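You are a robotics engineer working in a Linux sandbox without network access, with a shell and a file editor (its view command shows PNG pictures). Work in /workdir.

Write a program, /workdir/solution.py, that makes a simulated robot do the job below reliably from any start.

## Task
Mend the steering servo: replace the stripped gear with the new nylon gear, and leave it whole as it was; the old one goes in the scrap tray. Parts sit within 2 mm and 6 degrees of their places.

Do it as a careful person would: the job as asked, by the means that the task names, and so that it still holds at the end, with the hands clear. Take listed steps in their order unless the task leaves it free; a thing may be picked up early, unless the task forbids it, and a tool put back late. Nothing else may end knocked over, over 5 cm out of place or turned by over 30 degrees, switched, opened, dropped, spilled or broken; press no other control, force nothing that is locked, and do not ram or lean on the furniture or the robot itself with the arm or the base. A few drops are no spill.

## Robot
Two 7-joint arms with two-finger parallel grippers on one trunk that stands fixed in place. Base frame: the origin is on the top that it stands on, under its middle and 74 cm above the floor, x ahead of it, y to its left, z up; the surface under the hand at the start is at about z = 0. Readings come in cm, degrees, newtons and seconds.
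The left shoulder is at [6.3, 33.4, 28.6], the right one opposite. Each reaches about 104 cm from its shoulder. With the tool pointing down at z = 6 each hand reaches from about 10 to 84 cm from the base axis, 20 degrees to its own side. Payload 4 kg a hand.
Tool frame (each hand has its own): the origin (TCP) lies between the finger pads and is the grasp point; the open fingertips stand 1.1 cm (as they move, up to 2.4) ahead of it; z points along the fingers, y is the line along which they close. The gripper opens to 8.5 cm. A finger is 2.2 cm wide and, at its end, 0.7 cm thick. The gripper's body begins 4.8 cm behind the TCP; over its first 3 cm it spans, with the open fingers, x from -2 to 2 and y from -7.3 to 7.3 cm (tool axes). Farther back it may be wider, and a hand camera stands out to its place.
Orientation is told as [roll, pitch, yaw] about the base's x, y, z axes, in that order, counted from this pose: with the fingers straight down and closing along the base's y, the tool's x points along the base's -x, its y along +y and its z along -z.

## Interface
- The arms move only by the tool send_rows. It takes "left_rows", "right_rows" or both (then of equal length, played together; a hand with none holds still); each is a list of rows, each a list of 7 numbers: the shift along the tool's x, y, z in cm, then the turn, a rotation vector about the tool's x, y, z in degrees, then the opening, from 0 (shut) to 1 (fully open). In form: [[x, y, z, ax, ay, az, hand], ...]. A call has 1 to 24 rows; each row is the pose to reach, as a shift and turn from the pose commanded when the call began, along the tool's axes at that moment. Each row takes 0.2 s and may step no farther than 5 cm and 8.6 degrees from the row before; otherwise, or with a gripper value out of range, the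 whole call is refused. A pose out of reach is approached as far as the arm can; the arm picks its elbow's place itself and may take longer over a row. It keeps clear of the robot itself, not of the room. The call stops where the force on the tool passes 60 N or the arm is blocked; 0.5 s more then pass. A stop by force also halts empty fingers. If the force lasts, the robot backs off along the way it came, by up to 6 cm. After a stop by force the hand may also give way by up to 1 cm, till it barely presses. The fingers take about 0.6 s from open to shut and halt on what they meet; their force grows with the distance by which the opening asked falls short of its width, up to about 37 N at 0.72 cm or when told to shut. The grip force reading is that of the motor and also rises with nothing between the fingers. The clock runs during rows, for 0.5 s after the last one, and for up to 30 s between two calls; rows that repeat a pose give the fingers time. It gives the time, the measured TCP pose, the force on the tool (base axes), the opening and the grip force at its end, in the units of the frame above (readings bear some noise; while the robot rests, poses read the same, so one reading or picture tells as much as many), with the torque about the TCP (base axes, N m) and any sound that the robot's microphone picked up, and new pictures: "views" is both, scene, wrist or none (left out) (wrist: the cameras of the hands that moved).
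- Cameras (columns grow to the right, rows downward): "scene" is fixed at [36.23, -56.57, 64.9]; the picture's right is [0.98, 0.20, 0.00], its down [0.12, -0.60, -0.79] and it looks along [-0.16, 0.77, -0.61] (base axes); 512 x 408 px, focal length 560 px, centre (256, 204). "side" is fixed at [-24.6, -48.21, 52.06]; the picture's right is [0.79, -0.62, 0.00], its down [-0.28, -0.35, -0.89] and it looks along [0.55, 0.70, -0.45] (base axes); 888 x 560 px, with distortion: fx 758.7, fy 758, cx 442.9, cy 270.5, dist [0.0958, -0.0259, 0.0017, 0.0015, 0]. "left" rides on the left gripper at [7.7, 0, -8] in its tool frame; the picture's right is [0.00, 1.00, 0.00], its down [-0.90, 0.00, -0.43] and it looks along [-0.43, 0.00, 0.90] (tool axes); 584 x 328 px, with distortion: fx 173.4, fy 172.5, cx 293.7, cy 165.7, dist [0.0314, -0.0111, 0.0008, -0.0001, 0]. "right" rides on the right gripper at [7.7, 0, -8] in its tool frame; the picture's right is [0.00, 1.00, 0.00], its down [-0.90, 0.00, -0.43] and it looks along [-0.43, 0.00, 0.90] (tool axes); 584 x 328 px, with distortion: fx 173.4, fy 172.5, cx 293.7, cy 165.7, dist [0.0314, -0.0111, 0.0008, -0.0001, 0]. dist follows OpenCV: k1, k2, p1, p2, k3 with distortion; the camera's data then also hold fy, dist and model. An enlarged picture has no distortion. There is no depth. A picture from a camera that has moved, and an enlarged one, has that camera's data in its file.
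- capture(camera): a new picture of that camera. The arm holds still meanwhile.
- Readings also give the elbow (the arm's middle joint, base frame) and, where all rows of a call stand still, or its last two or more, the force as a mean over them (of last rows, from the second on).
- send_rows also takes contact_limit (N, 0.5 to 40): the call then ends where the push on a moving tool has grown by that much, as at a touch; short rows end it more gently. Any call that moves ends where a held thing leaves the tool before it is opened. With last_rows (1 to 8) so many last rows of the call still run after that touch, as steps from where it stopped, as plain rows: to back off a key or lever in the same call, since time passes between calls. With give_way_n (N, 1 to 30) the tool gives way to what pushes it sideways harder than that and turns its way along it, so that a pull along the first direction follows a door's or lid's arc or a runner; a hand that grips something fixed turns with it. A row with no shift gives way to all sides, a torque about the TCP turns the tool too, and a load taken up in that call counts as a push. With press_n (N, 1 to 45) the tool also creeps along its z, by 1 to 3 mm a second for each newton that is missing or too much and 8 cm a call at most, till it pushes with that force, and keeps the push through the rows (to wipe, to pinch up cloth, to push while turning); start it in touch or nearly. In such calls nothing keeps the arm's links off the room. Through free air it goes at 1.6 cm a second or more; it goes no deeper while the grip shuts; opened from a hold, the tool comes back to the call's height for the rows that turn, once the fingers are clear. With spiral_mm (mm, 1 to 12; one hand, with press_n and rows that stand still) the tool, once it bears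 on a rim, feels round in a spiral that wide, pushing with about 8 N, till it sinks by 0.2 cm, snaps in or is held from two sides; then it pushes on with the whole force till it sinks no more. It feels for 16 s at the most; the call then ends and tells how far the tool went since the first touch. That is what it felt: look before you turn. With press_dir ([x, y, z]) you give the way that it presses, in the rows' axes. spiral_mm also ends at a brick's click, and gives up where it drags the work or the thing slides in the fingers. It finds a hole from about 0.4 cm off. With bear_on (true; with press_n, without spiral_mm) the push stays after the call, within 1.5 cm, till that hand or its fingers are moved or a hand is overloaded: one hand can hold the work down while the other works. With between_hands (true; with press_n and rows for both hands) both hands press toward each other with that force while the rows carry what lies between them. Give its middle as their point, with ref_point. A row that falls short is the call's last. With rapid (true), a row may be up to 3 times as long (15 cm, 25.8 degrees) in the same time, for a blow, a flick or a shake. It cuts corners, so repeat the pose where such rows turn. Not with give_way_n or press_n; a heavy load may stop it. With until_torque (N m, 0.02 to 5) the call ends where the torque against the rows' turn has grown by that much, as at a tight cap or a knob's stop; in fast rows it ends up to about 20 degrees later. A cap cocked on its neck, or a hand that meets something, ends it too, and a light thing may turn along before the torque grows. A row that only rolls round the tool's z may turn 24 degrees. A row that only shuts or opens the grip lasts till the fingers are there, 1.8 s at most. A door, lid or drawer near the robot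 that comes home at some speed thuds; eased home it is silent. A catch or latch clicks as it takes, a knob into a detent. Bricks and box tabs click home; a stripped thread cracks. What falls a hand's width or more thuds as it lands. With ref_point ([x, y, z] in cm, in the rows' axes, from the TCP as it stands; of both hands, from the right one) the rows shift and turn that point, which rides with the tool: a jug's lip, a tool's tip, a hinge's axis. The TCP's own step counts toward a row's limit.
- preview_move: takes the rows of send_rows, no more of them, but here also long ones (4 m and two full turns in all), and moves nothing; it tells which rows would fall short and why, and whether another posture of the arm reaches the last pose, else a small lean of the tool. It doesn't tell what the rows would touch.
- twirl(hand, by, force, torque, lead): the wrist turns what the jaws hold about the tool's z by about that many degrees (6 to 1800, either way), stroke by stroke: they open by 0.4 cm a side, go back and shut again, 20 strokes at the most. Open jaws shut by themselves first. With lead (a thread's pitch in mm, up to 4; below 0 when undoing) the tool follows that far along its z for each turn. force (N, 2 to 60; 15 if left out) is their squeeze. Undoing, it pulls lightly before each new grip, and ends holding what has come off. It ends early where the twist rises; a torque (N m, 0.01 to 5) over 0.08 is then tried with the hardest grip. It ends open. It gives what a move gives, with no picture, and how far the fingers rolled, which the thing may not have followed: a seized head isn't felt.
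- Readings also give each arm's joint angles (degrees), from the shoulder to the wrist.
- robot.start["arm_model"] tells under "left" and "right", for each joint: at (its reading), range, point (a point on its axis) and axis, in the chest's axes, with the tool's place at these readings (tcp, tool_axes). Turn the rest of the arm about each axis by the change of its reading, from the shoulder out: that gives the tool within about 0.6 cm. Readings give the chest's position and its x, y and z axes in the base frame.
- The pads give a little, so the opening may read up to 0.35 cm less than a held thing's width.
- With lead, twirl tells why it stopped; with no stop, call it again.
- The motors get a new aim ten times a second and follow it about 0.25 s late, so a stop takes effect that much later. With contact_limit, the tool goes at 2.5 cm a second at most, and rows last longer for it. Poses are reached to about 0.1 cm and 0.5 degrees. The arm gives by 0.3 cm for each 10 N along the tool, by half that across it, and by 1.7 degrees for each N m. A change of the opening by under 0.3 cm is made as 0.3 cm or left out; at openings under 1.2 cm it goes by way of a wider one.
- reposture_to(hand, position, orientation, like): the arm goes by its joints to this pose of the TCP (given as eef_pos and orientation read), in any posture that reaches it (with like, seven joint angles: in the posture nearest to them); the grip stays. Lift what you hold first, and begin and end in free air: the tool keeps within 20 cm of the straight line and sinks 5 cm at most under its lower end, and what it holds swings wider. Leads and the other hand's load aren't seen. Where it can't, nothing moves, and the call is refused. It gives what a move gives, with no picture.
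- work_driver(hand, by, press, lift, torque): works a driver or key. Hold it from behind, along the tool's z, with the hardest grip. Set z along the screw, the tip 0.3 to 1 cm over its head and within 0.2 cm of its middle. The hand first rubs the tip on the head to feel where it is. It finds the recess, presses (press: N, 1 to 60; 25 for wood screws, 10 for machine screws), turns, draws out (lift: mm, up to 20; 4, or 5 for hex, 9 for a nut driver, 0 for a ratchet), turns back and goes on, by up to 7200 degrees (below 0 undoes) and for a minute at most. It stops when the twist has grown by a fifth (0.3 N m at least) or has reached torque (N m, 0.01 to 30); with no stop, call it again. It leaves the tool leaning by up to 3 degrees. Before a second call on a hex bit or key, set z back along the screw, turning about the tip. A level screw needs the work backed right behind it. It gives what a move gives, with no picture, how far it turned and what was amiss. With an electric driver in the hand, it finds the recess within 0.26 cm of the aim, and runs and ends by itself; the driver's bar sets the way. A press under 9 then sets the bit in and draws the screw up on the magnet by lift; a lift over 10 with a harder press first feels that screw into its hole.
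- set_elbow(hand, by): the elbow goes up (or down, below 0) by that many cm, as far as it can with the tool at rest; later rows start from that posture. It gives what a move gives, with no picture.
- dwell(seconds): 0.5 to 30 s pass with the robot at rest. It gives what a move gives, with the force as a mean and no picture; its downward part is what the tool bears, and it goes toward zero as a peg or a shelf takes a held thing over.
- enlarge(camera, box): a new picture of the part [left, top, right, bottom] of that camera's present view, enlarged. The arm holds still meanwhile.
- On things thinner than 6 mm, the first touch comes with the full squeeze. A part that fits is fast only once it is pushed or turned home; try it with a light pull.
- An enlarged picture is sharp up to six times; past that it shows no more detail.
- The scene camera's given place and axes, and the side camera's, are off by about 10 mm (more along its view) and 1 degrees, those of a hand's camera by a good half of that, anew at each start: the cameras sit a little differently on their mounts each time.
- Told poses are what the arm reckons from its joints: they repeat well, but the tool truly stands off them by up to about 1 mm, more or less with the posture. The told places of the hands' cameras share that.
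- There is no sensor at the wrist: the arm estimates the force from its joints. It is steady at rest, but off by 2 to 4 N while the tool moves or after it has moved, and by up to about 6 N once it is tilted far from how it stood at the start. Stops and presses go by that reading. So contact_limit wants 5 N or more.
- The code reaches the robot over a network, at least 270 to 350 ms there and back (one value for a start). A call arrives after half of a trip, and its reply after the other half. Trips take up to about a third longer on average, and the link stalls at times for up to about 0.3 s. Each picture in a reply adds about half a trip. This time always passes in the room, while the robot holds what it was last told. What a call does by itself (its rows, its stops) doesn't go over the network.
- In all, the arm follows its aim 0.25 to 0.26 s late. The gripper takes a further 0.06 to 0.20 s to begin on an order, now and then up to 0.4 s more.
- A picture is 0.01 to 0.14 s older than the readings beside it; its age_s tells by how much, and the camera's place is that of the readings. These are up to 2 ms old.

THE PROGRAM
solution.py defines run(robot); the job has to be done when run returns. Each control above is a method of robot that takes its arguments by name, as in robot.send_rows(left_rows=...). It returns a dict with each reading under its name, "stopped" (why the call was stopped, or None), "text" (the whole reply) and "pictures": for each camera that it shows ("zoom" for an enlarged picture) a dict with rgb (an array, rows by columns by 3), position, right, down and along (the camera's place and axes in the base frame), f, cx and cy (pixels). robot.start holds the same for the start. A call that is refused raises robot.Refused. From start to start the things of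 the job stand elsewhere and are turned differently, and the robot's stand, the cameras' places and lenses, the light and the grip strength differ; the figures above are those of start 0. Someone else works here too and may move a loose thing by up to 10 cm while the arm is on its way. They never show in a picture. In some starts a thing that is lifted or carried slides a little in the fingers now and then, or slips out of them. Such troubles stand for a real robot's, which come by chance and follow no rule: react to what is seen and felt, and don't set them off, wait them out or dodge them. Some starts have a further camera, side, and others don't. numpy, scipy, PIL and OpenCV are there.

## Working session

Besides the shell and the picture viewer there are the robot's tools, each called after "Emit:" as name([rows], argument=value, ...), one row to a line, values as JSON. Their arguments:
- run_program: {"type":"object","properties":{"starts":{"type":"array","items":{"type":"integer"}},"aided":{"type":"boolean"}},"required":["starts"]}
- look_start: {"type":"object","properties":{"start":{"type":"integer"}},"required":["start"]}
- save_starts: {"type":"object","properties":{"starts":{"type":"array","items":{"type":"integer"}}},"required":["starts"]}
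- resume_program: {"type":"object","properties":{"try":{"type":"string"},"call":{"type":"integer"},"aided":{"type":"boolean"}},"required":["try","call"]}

Start 0 reads:
t: 0.0
left_eef_pos: [52.27, 34.89, 28.69]
left_orientation: [-0.2, -0.1, 0.1]
left_contact_force: [0.0, 0.0, 0.0]
left_moment: [0.0, 0.0, 0.0]
left_grip_width: 8.52
left_grasp_force: 0.1
left_joint angles: [34.2, 29.9, 60.2, 83.9, -26.1, 81.1, -153.5]
left_elbow: [24.19, 21.71, 64.8]
right_eef_pos: [45.29, -7.93, 36.88]
right_orientation: [-0.1, 0.0, 0.0]
right_contact_force: [0.0, 0.0, 0.0]
right_moment: [0.0, 0.0, 0.0]
right_grip_width: 8.52
right_grasp_force: 0.2
right_joint angles: [23.4, 22.0, -14.6, 68.4, 5.5, 90.2, 143.1]
right_elbow: [20.49, -27.3, 67.69]
chest position: [-0.03, -0.01, 28.59]
chest axes: [[1.0, -0.0004, 0.0], [0.0004, 1.0, 0.0], [0.0, 0.0, 1.0]]
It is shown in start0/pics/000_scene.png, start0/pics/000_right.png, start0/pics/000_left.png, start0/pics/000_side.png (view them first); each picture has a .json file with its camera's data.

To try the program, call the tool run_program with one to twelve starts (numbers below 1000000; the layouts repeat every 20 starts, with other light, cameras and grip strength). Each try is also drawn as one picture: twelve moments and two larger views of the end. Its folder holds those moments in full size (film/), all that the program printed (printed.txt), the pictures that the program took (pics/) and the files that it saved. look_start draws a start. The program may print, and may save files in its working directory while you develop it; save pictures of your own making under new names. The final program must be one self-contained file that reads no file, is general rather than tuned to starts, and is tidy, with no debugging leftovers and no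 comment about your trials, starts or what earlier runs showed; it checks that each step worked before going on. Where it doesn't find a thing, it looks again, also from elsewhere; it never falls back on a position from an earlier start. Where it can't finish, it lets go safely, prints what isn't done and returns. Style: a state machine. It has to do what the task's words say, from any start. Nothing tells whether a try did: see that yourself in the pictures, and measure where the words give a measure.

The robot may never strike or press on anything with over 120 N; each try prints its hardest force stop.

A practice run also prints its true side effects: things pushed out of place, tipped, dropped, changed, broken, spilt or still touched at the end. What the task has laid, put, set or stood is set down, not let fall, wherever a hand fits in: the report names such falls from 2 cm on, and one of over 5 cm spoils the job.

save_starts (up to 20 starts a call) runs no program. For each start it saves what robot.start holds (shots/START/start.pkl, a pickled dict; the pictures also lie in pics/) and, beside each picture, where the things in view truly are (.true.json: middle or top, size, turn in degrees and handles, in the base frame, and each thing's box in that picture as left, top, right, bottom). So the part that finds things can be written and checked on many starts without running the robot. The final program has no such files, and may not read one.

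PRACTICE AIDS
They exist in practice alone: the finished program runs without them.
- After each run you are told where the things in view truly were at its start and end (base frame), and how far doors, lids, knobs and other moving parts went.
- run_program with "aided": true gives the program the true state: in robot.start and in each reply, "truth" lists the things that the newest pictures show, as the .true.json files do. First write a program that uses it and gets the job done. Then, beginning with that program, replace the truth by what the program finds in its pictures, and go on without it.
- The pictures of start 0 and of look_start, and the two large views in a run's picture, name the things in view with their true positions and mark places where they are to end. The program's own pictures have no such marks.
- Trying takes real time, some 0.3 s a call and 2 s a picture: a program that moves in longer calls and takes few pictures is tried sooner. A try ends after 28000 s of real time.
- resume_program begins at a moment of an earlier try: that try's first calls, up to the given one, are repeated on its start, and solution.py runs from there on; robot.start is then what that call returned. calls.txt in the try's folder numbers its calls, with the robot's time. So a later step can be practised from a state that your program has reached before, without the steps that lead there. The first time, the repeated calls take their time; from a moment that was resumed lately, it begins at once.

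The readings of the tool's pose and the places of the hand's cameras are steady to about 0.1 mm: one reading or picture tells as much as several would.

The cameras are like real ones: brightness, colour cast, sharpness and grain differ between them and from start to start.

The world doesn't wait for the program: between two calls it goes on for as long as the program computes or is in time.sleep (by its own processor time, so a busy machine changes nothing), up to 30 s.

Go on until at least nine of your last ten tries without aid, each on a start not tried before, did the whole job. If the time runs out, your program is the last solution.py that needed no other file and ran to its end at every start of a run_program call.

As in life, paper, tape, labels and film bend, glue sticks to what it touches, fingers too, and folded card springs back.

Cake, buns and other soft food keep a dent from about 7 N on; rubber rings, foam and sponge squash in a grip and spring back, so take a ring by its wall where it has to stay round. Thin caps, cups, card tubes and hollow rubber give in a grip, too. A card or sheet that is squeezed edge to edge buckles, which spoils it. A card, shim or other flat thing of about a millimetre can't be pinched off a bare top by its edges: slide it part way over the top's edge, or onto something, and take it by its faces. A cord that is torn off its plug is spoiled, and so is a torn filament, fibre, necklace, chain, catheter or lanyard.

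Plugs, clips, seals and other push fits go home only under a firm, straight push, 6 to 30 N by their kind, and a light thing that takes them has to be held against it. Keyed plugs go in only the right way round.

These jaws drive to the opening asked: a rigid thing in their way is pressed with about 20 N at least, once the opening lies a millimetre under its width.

```bash
cd /workdir; ls -laR . | head -50; cat start0/pics/*.json; nproc; free -g; python3 -c "import cv2, scipy, numpy; print(cv2.__version__, scipy.__version__, numpy.__version__)"
```

```text
.:
total 16
drwxr-xr-x  4 agent agent 4096 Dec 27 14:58 .
drwxr-xr-x 22 root  root  4096 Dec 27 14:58 ..
drwxr-xr-x  2 agent agent 4096 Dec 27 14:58 pics
drwxr-xr-x  3 agent agent 4096 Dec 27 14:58 start0

./pics:
total 8
drwxr-xr-x 2 agent agent 4096 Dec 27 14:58 .
drwxr-xr-x 4 agent agent 4096 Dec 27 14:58 ..

./start0:
total 12
drwxr-xr-x 3 agent agent 4096 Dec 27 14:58 .
drwxr-xr-x 4 agent agent 4096 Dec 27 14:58 ..
drwxr-xr-x 2 agent agent 4096 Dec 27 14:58 pics

./start0/pics:
total 1504
drwxr-xr-x 2 agent agent   4096 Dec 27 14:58 .
drwxr-xr-x 3 agent agent   4096 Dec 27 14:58 ..
-rw-r--r-- 1 agent agent    270 Jan  1  1970 000_left.json
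-rw-r--r-- 1 agent agent 231410 Jan  1  1970 000_left.png
-rw-r--r-- 1 agent agent    270 Jan  1  1970 000_right.json
-rw-r--r-- 1 agent agent 305203 Jan  1  1970 000_right.png
-rw-r--r-- 1 agent agent    193 Jan  1  1970 000_scene.json
-rw-r--r-- 1 agent agent 341127 Jan  1  1970 000_scene.png
-rw-r--r-- 1 agent agent    273 Jan  1  1970 000_side.json
-rw-r--r-- 1 agent agent 627290 Jan  1  1970 000_side.png
{"position": [44.53, 34.82, 36.73], "right": [-0.0026, 1.0, -0.004], "down": [0.9014, 0.0041, 0.433], "along": [0.433, -0.0024, -0.9014], "f": 173.4, "cx": 293.7, "cy": 165.7, "fy": 172.5, "dist": [0.0314, -0.0111, 0.0008, -0.0001, 0], "model": "radial", "age_s": 0.028}{"position": [37.54, -7.85, 44.9], "right": [-0.0005, 1.0, -0.001], "down": [0.9017, 0.0009, 0.4323], "along": [0.4323, -0.0007, -0.9017], "f": 173.4, "cx": 293.7, "cy": 165.7, "fy": 172.5, "dist": [0.0314, -0.0111, 0.0008, -0.0001, 0], "model": "radial", "age_s": 0.02}{"position": [36.23, -56.57, 64.9], "right": [0.9796, 0.2009, 0.0], "down": [0.1231, -0.6005, -0.7901], "along": [-0.1587, 0.774, -0.6129], "f": 560.5, "cx": 256.0, "cy": 204.0, "age_s": 0.109}{"position": [-24.6, -48.21, 52.06], "right": [0.7874, -0.6165, 0.0], "down": [-0.2761, -0.3527, -0.8941], "along": [0.5512, 0.704, -0.4479], "f": 758.7, "cx": 442.9, "cy": 270.5, "fy": 758.0, "dist": [0.0958, -0.0259, 0.0017, 0.0015, 0], "model": "radial", "age_s": 0.114}2
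               total        used        free      shared  buff/cache   available
Mem:               3           0           3           0           0           3
Swap:              0           0           0
4.12.0 1.16.1 2.3.5
```

View /workdir/start0/pics/000_scene.png

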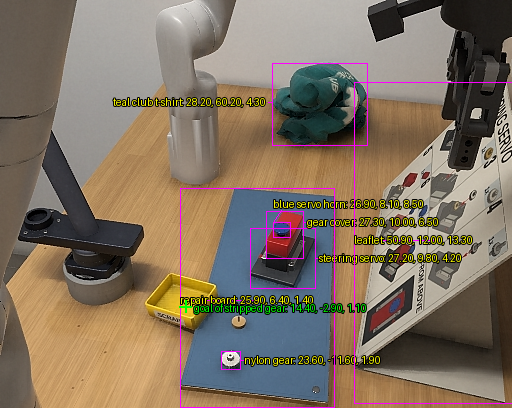

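View /workdir/start0/pics/000_right.png

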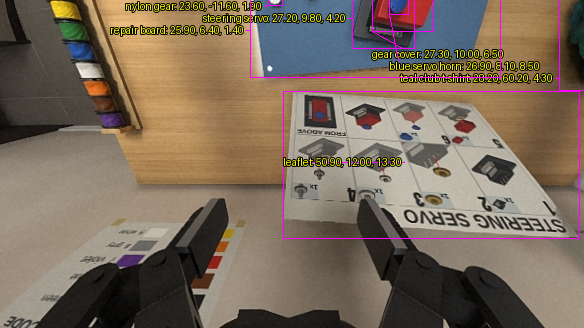

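View /workdir/start0/pics/000_left.png

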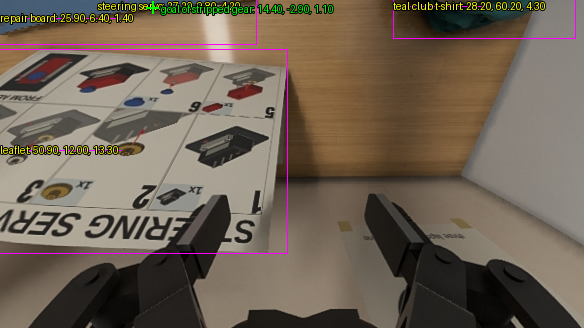

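View /workdir/start0/pics/000_side.png

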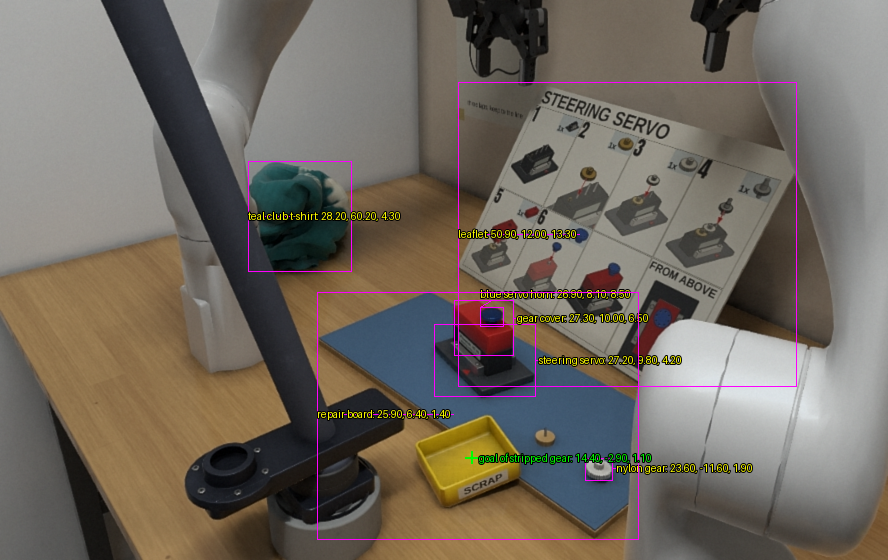

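Emit:
save_starts(starts=[0,1,2,3,4,5,6,7,8,9,10,11,12,13,14,15,16,17,18,19])

```text
shots/0: start.pkl, pics/000_scene.true.json, pics/000_right.true.json, pics/000_left.true.json, pics/000_side.true.json
shots/1: start.pkl, pics/000_scene.true.json, pics/000_right.true.json, pics/000_left.true.json, pics/000_side.true.json
shots/2: start.pkl, pics/000_scene.true.json, pics/000_right.true.json, pics/000_left.true.json, pics/000_side.true.json
shots/3: start.pkl, pics/000_scene.true.json, pics/000_right.true.json, pics/000_left.true.json, pics/000_side.true.json
shots/4: start.pkl, pics/000_scene.true.json, pics/000_right.true.json, pics/000_left.true.json, pics/000_side.true.json
shots/5: start.pkl, pics/000_scene.true.json, pics/000_right.true.json, pics/000_left.true.json, pics/000_side.true.json
shots/6: start.pkl, pics/000_scene.true.json, pics/000_right.true.json, pics/000_left.true.json, pics/000_side.true.json
shots/7: start.pkl, pics/000_scene.true.json, pics/000_right.true.json, pics/000_left.true.json, pics/000_side.true.json
shots/8: start.pkl, pics/000_scene.true.json, pics/000_right.true.json, pics/000_left.true.json, pics/000_side.true.json
shots/9: start.pkl, pics/000_scene.true.json, pics/000_right.true.json, pics/000_left.true.json, pics/000_side.true.json
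shots/10: start.pkl, pics/000_scene.true.json, pics/000_right.true.json, pics/000_left.true.json, pics/000_side.true.json
shots/11: start.pkl, pics/000_scene.true.json, pics/000_right.true.json, pics/000_left.true.json, pics/000_side.true.json
shots/12: start.pkl, pics/000_scene.true.json, pics/000_right.true.json, pics/000_left.true.json, pics/000_side.true.json
shots/13: start.pkl, pics/000_scene.true.json, pics/000_right.true.json, pics/000_left.true.json, pics/000_side.true.json
shots/14: start.pkl, pics/000_scene.true.json, pics/000_right.true.json, pics/000_left.true.json, pics/000_side.true.json
shots/15: start.pkl, pics/000_scene.true.json, pics/000_right.true.json, pics/000_left.true.json, pics/000_side.true.json
shots/16: start.pkl, pics/000_scene.true.json, pics/000_right.true.json, pics/000_left.true.json, pics/000_side.true.json
shots/17: start.pkl, pics/000_scene.true.json, pics/000_right.true.json, pics/000_left.true.json, pics/000_side.true.json
shots/18: start.pkl, pics/000_scene.true.json, pics/000_right.true.json, pics/000_left.true.json, pics/000_side.true.json
shots/19: start.pkl, pics/000_scene.true.json, pics/000_right.true.json, pics/000_left.true.json, pics/000_side.true.json
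```

```bash
cd /workdir; ls shots/0 shots/0/pics; cat shots/0/pics/000_scene.true.json; echo; python3 -c "
import pickle
d=pickle.load(open('shots/0/start.pkl','rb'))
for k,v in d.items():
    if k=='pictures':
        for c,p in v.items(): print(c,{a:(b if a!='rgb' else b.shape) for a,b in p.items()})
    else: print(k, repr(v))
"
```

```text
shots/0:
pics
start.pkl

shots/0/pics:
000_left.json
000_left.png
000_left.true.json
000_right.json
000_right.png
000_right.true.json
000_scene.json
000_scene.png
000_scene.true.json
000_side.json
000_side.png
000_side.true.json
{"time_s": 0.0, "things": [{"name": "steering servo", "centre": [27.2, 9.8, 4.2], "size": [11.6, 7.2, 6.2], "yaw": -100.0, "tilt": 0, "foot_top_z": [1.1, 7.3], "box": [250, 228, 315, 288]}, {"name": "nylon gear", "centre": [23.6, -11.6, 1.9], "size": [2.3, 2.3, 1.6], "yaw": -4.0, "tilt": 0, "foot_top_z": [1.1, 2.7], "box": [221, 351, 240, 369]}, {"name": "gear cover", "centre": [27.3, 10.0, 6.5], "size": [8.0, 3.5, 2.5], "yaw": -100.0, "tilt": 0, "foot_top_z": [5.2, 7.7], "box": [266, 211, 303, 258]}, {"name": "blue servo horn", "centre": [26.9, 8.1, 8.5], "size": [2.6, 2.6, 1.3], "yaw": -100.0, "tilt": 0, "foot_top_z": [7.9, 9.2], "box": [273, 222, 290, 237]}, {"name": "scrap tray", "top": [14.4, -2.9, 1.1], "size": [7.6, 6.0], "yaw": -15.0}, {"name": "leaflet", "centre": [50.9, 12.0, 13.3], "size": [42.0, 19.3, 26.5], "yaw": -94.0, "tilt": 0, "foot_top_z": [0.0, 26.5], "box": [354, 82, 512, 403]}, {"name": "teal club t-shirt", "centre": [28.2, 60.2, 4.3], "corners": [[23.3, 47.7, 0.5], [34.9, 51.4, 5.4], [35.1, 71.5, 0.4], [15.9, 67.9, 0.2]], "top_z": 12.9, "own_corners": [[27.5, 72.7, 0.9], [29.8, 58.2, 0.2], [17.6, 69.9, 0.3], [34.4, 68.4, 0.1]], "lies_open": 0.13, "neck": [25.3, 47.2, 1.1], "box": [272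, 63, 367, 145]}, {"name": "repair board", "centre": [25.9, 6.4, 1.4], "size": [44.0, 19.0, 2.7], "yaw": -86.0, "tilt": 0, "foot_top_z": [0.0, 2.7], "box": [180, 188, 334, 407]}]}
stopped None
text 't: 0.0\nleft_eef_pos: [52.27, 34.89, 28.69]\nleft_orientation: [-0.2, -0.1, 0.1]\nleft_contact_force: [0.0, 0.0, 0.0]\nleft_moment: [0.0, 0.0, 0.0]\nleft_grip_width: 8.52\nleft_grasp_force: 0.1\nleft_joint angles: [34.2, 29.9, 60.2, 83.9, -26.1, 81.1, -153.5]\nleft_elbow: [24.19, 21.71, 64.8]\nright_eef_pos: [45.29, -7.93, 36.88]\nright_orientation: [-0.1, 0.0, 0.0]\nright_contact_force: [0.0, 0.0, 0.0]\nright_moment: [0.0, 0.0, 0.0]\nright_grip_width: 8.52\nright_grasp_force: 0.2\nright_joint angles: [23.4, 22.0, -14.6, 68.4, 5.5, 90.2, 143.1]\nright_elbow: [20.49, -27.3, 67.69]\nchest position: [-0.03, -0.01, 28.59]\nchest axes: [[1.0, -0.0004, 0.0], [0.0004, 1.0, 0.0], [0.0, 0.0, 1.0]]'
t 0.0
left_eef_pos [52.27, 34.89, 28.69]
left_orientation [-0.2, -0.1, 0.1]
left_contact_force [0.0, 0.0, 0.0]
left_moment [0.0, 0.0, 0.0]
left_grip_width 8.52
left_grasp_force 0.1
left_joint angles [34.2, 29.9, 60.2, 83.9, -26.1, 81.1, -153.5]
left_elbow [24.19, 21.71, 64.8]
right_eef_pos [45.29, -7.93, 36.88]
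right_orientation [-0.1, 0.0, 0.0]
right_contact_force [0.0, 0.0, 0.0]
right_moment [0.0, 0.0, 0.0]
right_grip_width 8.52
right_grasp_force 0.2
right_joint angles [23.4, 22.0, -14.6, 68.4, 5.5, 90.2, 143.1]
right_elbow [20.49, -27.3, 67.69]
chest position [-0.03, -0.01, 28.59]
chest axes [[1.0, -0.0004, 0.0], [0.0004, 1.0, 0.0], [0.0, 0.0, 1.0]]
scene {'position': array([ 36.23, -56.57,  64.9 ]), 'right': array([0.9796, 0.2009, 0.    ]), 'down': array([ 0.1231, -0.6005, -0.7901]), 'along': array([-0.1587,  0.774 , -0.6129]), 'f': 560.5, 'cx': 256.0, 'cy': 204.0, 'age_s': 0.109, 'rgb': (408, 512, 3)}
right {'position': array([37.54, -7.85, 44.9 ]), 'right': array([-5.e-04,  1.e+00, -1.e-03]), 'down': array([9.017e-01, 9.000e-04, 4.323e-01]), 'along': array([ 4.323e-01, -7.000e-04, -9.017e-01]), 'f': 173.4, 'cx': 293.7, 'cy': 165.7, 'fy': 172.5, 'dist': array([ 0.0314, -0.0111,  0.0008, -0.0001,  0.    ]), 'model': 'radial', 'age_s': 0.02, 'rgb': (328, 584, 3)}
left {'position': array([44.53, 34.82, 36.73]), 'right': array([-0.0026,  1.    , -0.004 ]), 'down': array([0.9014, 0.0041, 0.433 ]), 'along': array([ 0.433 , -0.0024, -0.9014]), 'f': 173.4, 'cx': 293.7, 'cy': 165.7, 'fy': 172.5, 'dist': array([ 0.0314, -0.0111,  0.0008, -0.0001,  0.    ]), 'model': 'radial', 'age_s': 0.028, 'rgb': (328, 584, 3)}
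side {'position': array([-24.6 , -48.21,  52.06]), 'right': array([ 0.7874, -0.6165,  0.    ]), 'down': array([-0.2761, -0.3527, -0.8941]), 'along': array([ 0.5512,  0.704 , -0.4479]), 'f': 758.7, 'cx': 442.9, 'cy': 270.5, 'fy': 758.0, 'dist': array([ 0.0958, -0.0259,  0.0017,  0.0015,  0.    ]), 'model': 'radial', 'age_s': 0.114, 'rgb': (560, 888, 3)}
arm_model {'left': {'at': [34.21, 29.86, 60.17, 83.93, -26.13, 81.13, -153.52], 'range': [[-175.0, 175.0], [-126.0, 126.0], [-175.0, 175.0], [2.0, 145.0], [-175.0, 175.0], [-117.0, 117.0], [-175.0, 175.0]], 'point': [[6.0, 33.0, -12.83], [6.3, 33.44, 0.0], [15.32, 28.08, 18.25], [24.2, 21.66, 36.22], [42.83, 30.36, 32.72], [52.2, 35.03, 31.08], [52.22, 34.96, 14.34]], 'axis': [[0.0, 0.0, -1.0], [0.5622, 0.827, 0.0], [0.4117, -0.2799, 0.8673], [-0.3425, 0.8344, 0.4319], [0.8833, 0.4426, -0.1546], [-0.4485, 0.8938, -0.0036], [0.0012, -0.0035, -1.0]], 'slides': [False, False, False, False, False, False, False], 'tcp': [52.24, 34.91, 0.13], 'tool_axes': [[-1.0, -0.0029, -0.0012], [-0.0029, 1.0, -0.0035], [0.0012, -0.0035, -1.0]]}, 'right': {'at': [23.41, 21.99, -14.61, 68.42, 5.49, 90.23, 143.09], 'range': [[-175.0, 175.0], [-126.0, 126.0], [-175.0, 175.0], [2.0, 145.0], [-175.0, 175.0], [-117.0, 117.0], [-175.0, 175.0]], 'point': [[6.0, -33.0, -12.83], [6.21, -33.49, 0.0], [13.7, -30.95, 19.51], [20.54, -27.31, 39.08], [36.81, -14.27, 39.22], [45.27, -7.89, 39.27], [45.27, -7.89, 22.52]], 'axis': [[0.0, 0.0, 1.0], [-0.3973, 0.9177, 0.0], [-0.3436, -0.1487, -0.9273], [-0.599, 0.7952, 0.0944], [-0.799, -0.6014, -0.0041], [-0.6014, 0.799, -0.0012], [-0.0008, 0.0009, 1.0]], 'slides': [False, False, False, False, False, False, False], 'tcp': [45.28, -7.9, 8.32], 'tool_axes': [[-1.0, -0.001, -0.0008], [-0.001, 1.0, -0.0009], [0.0008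, -0.0009, -1.0]]}}
```

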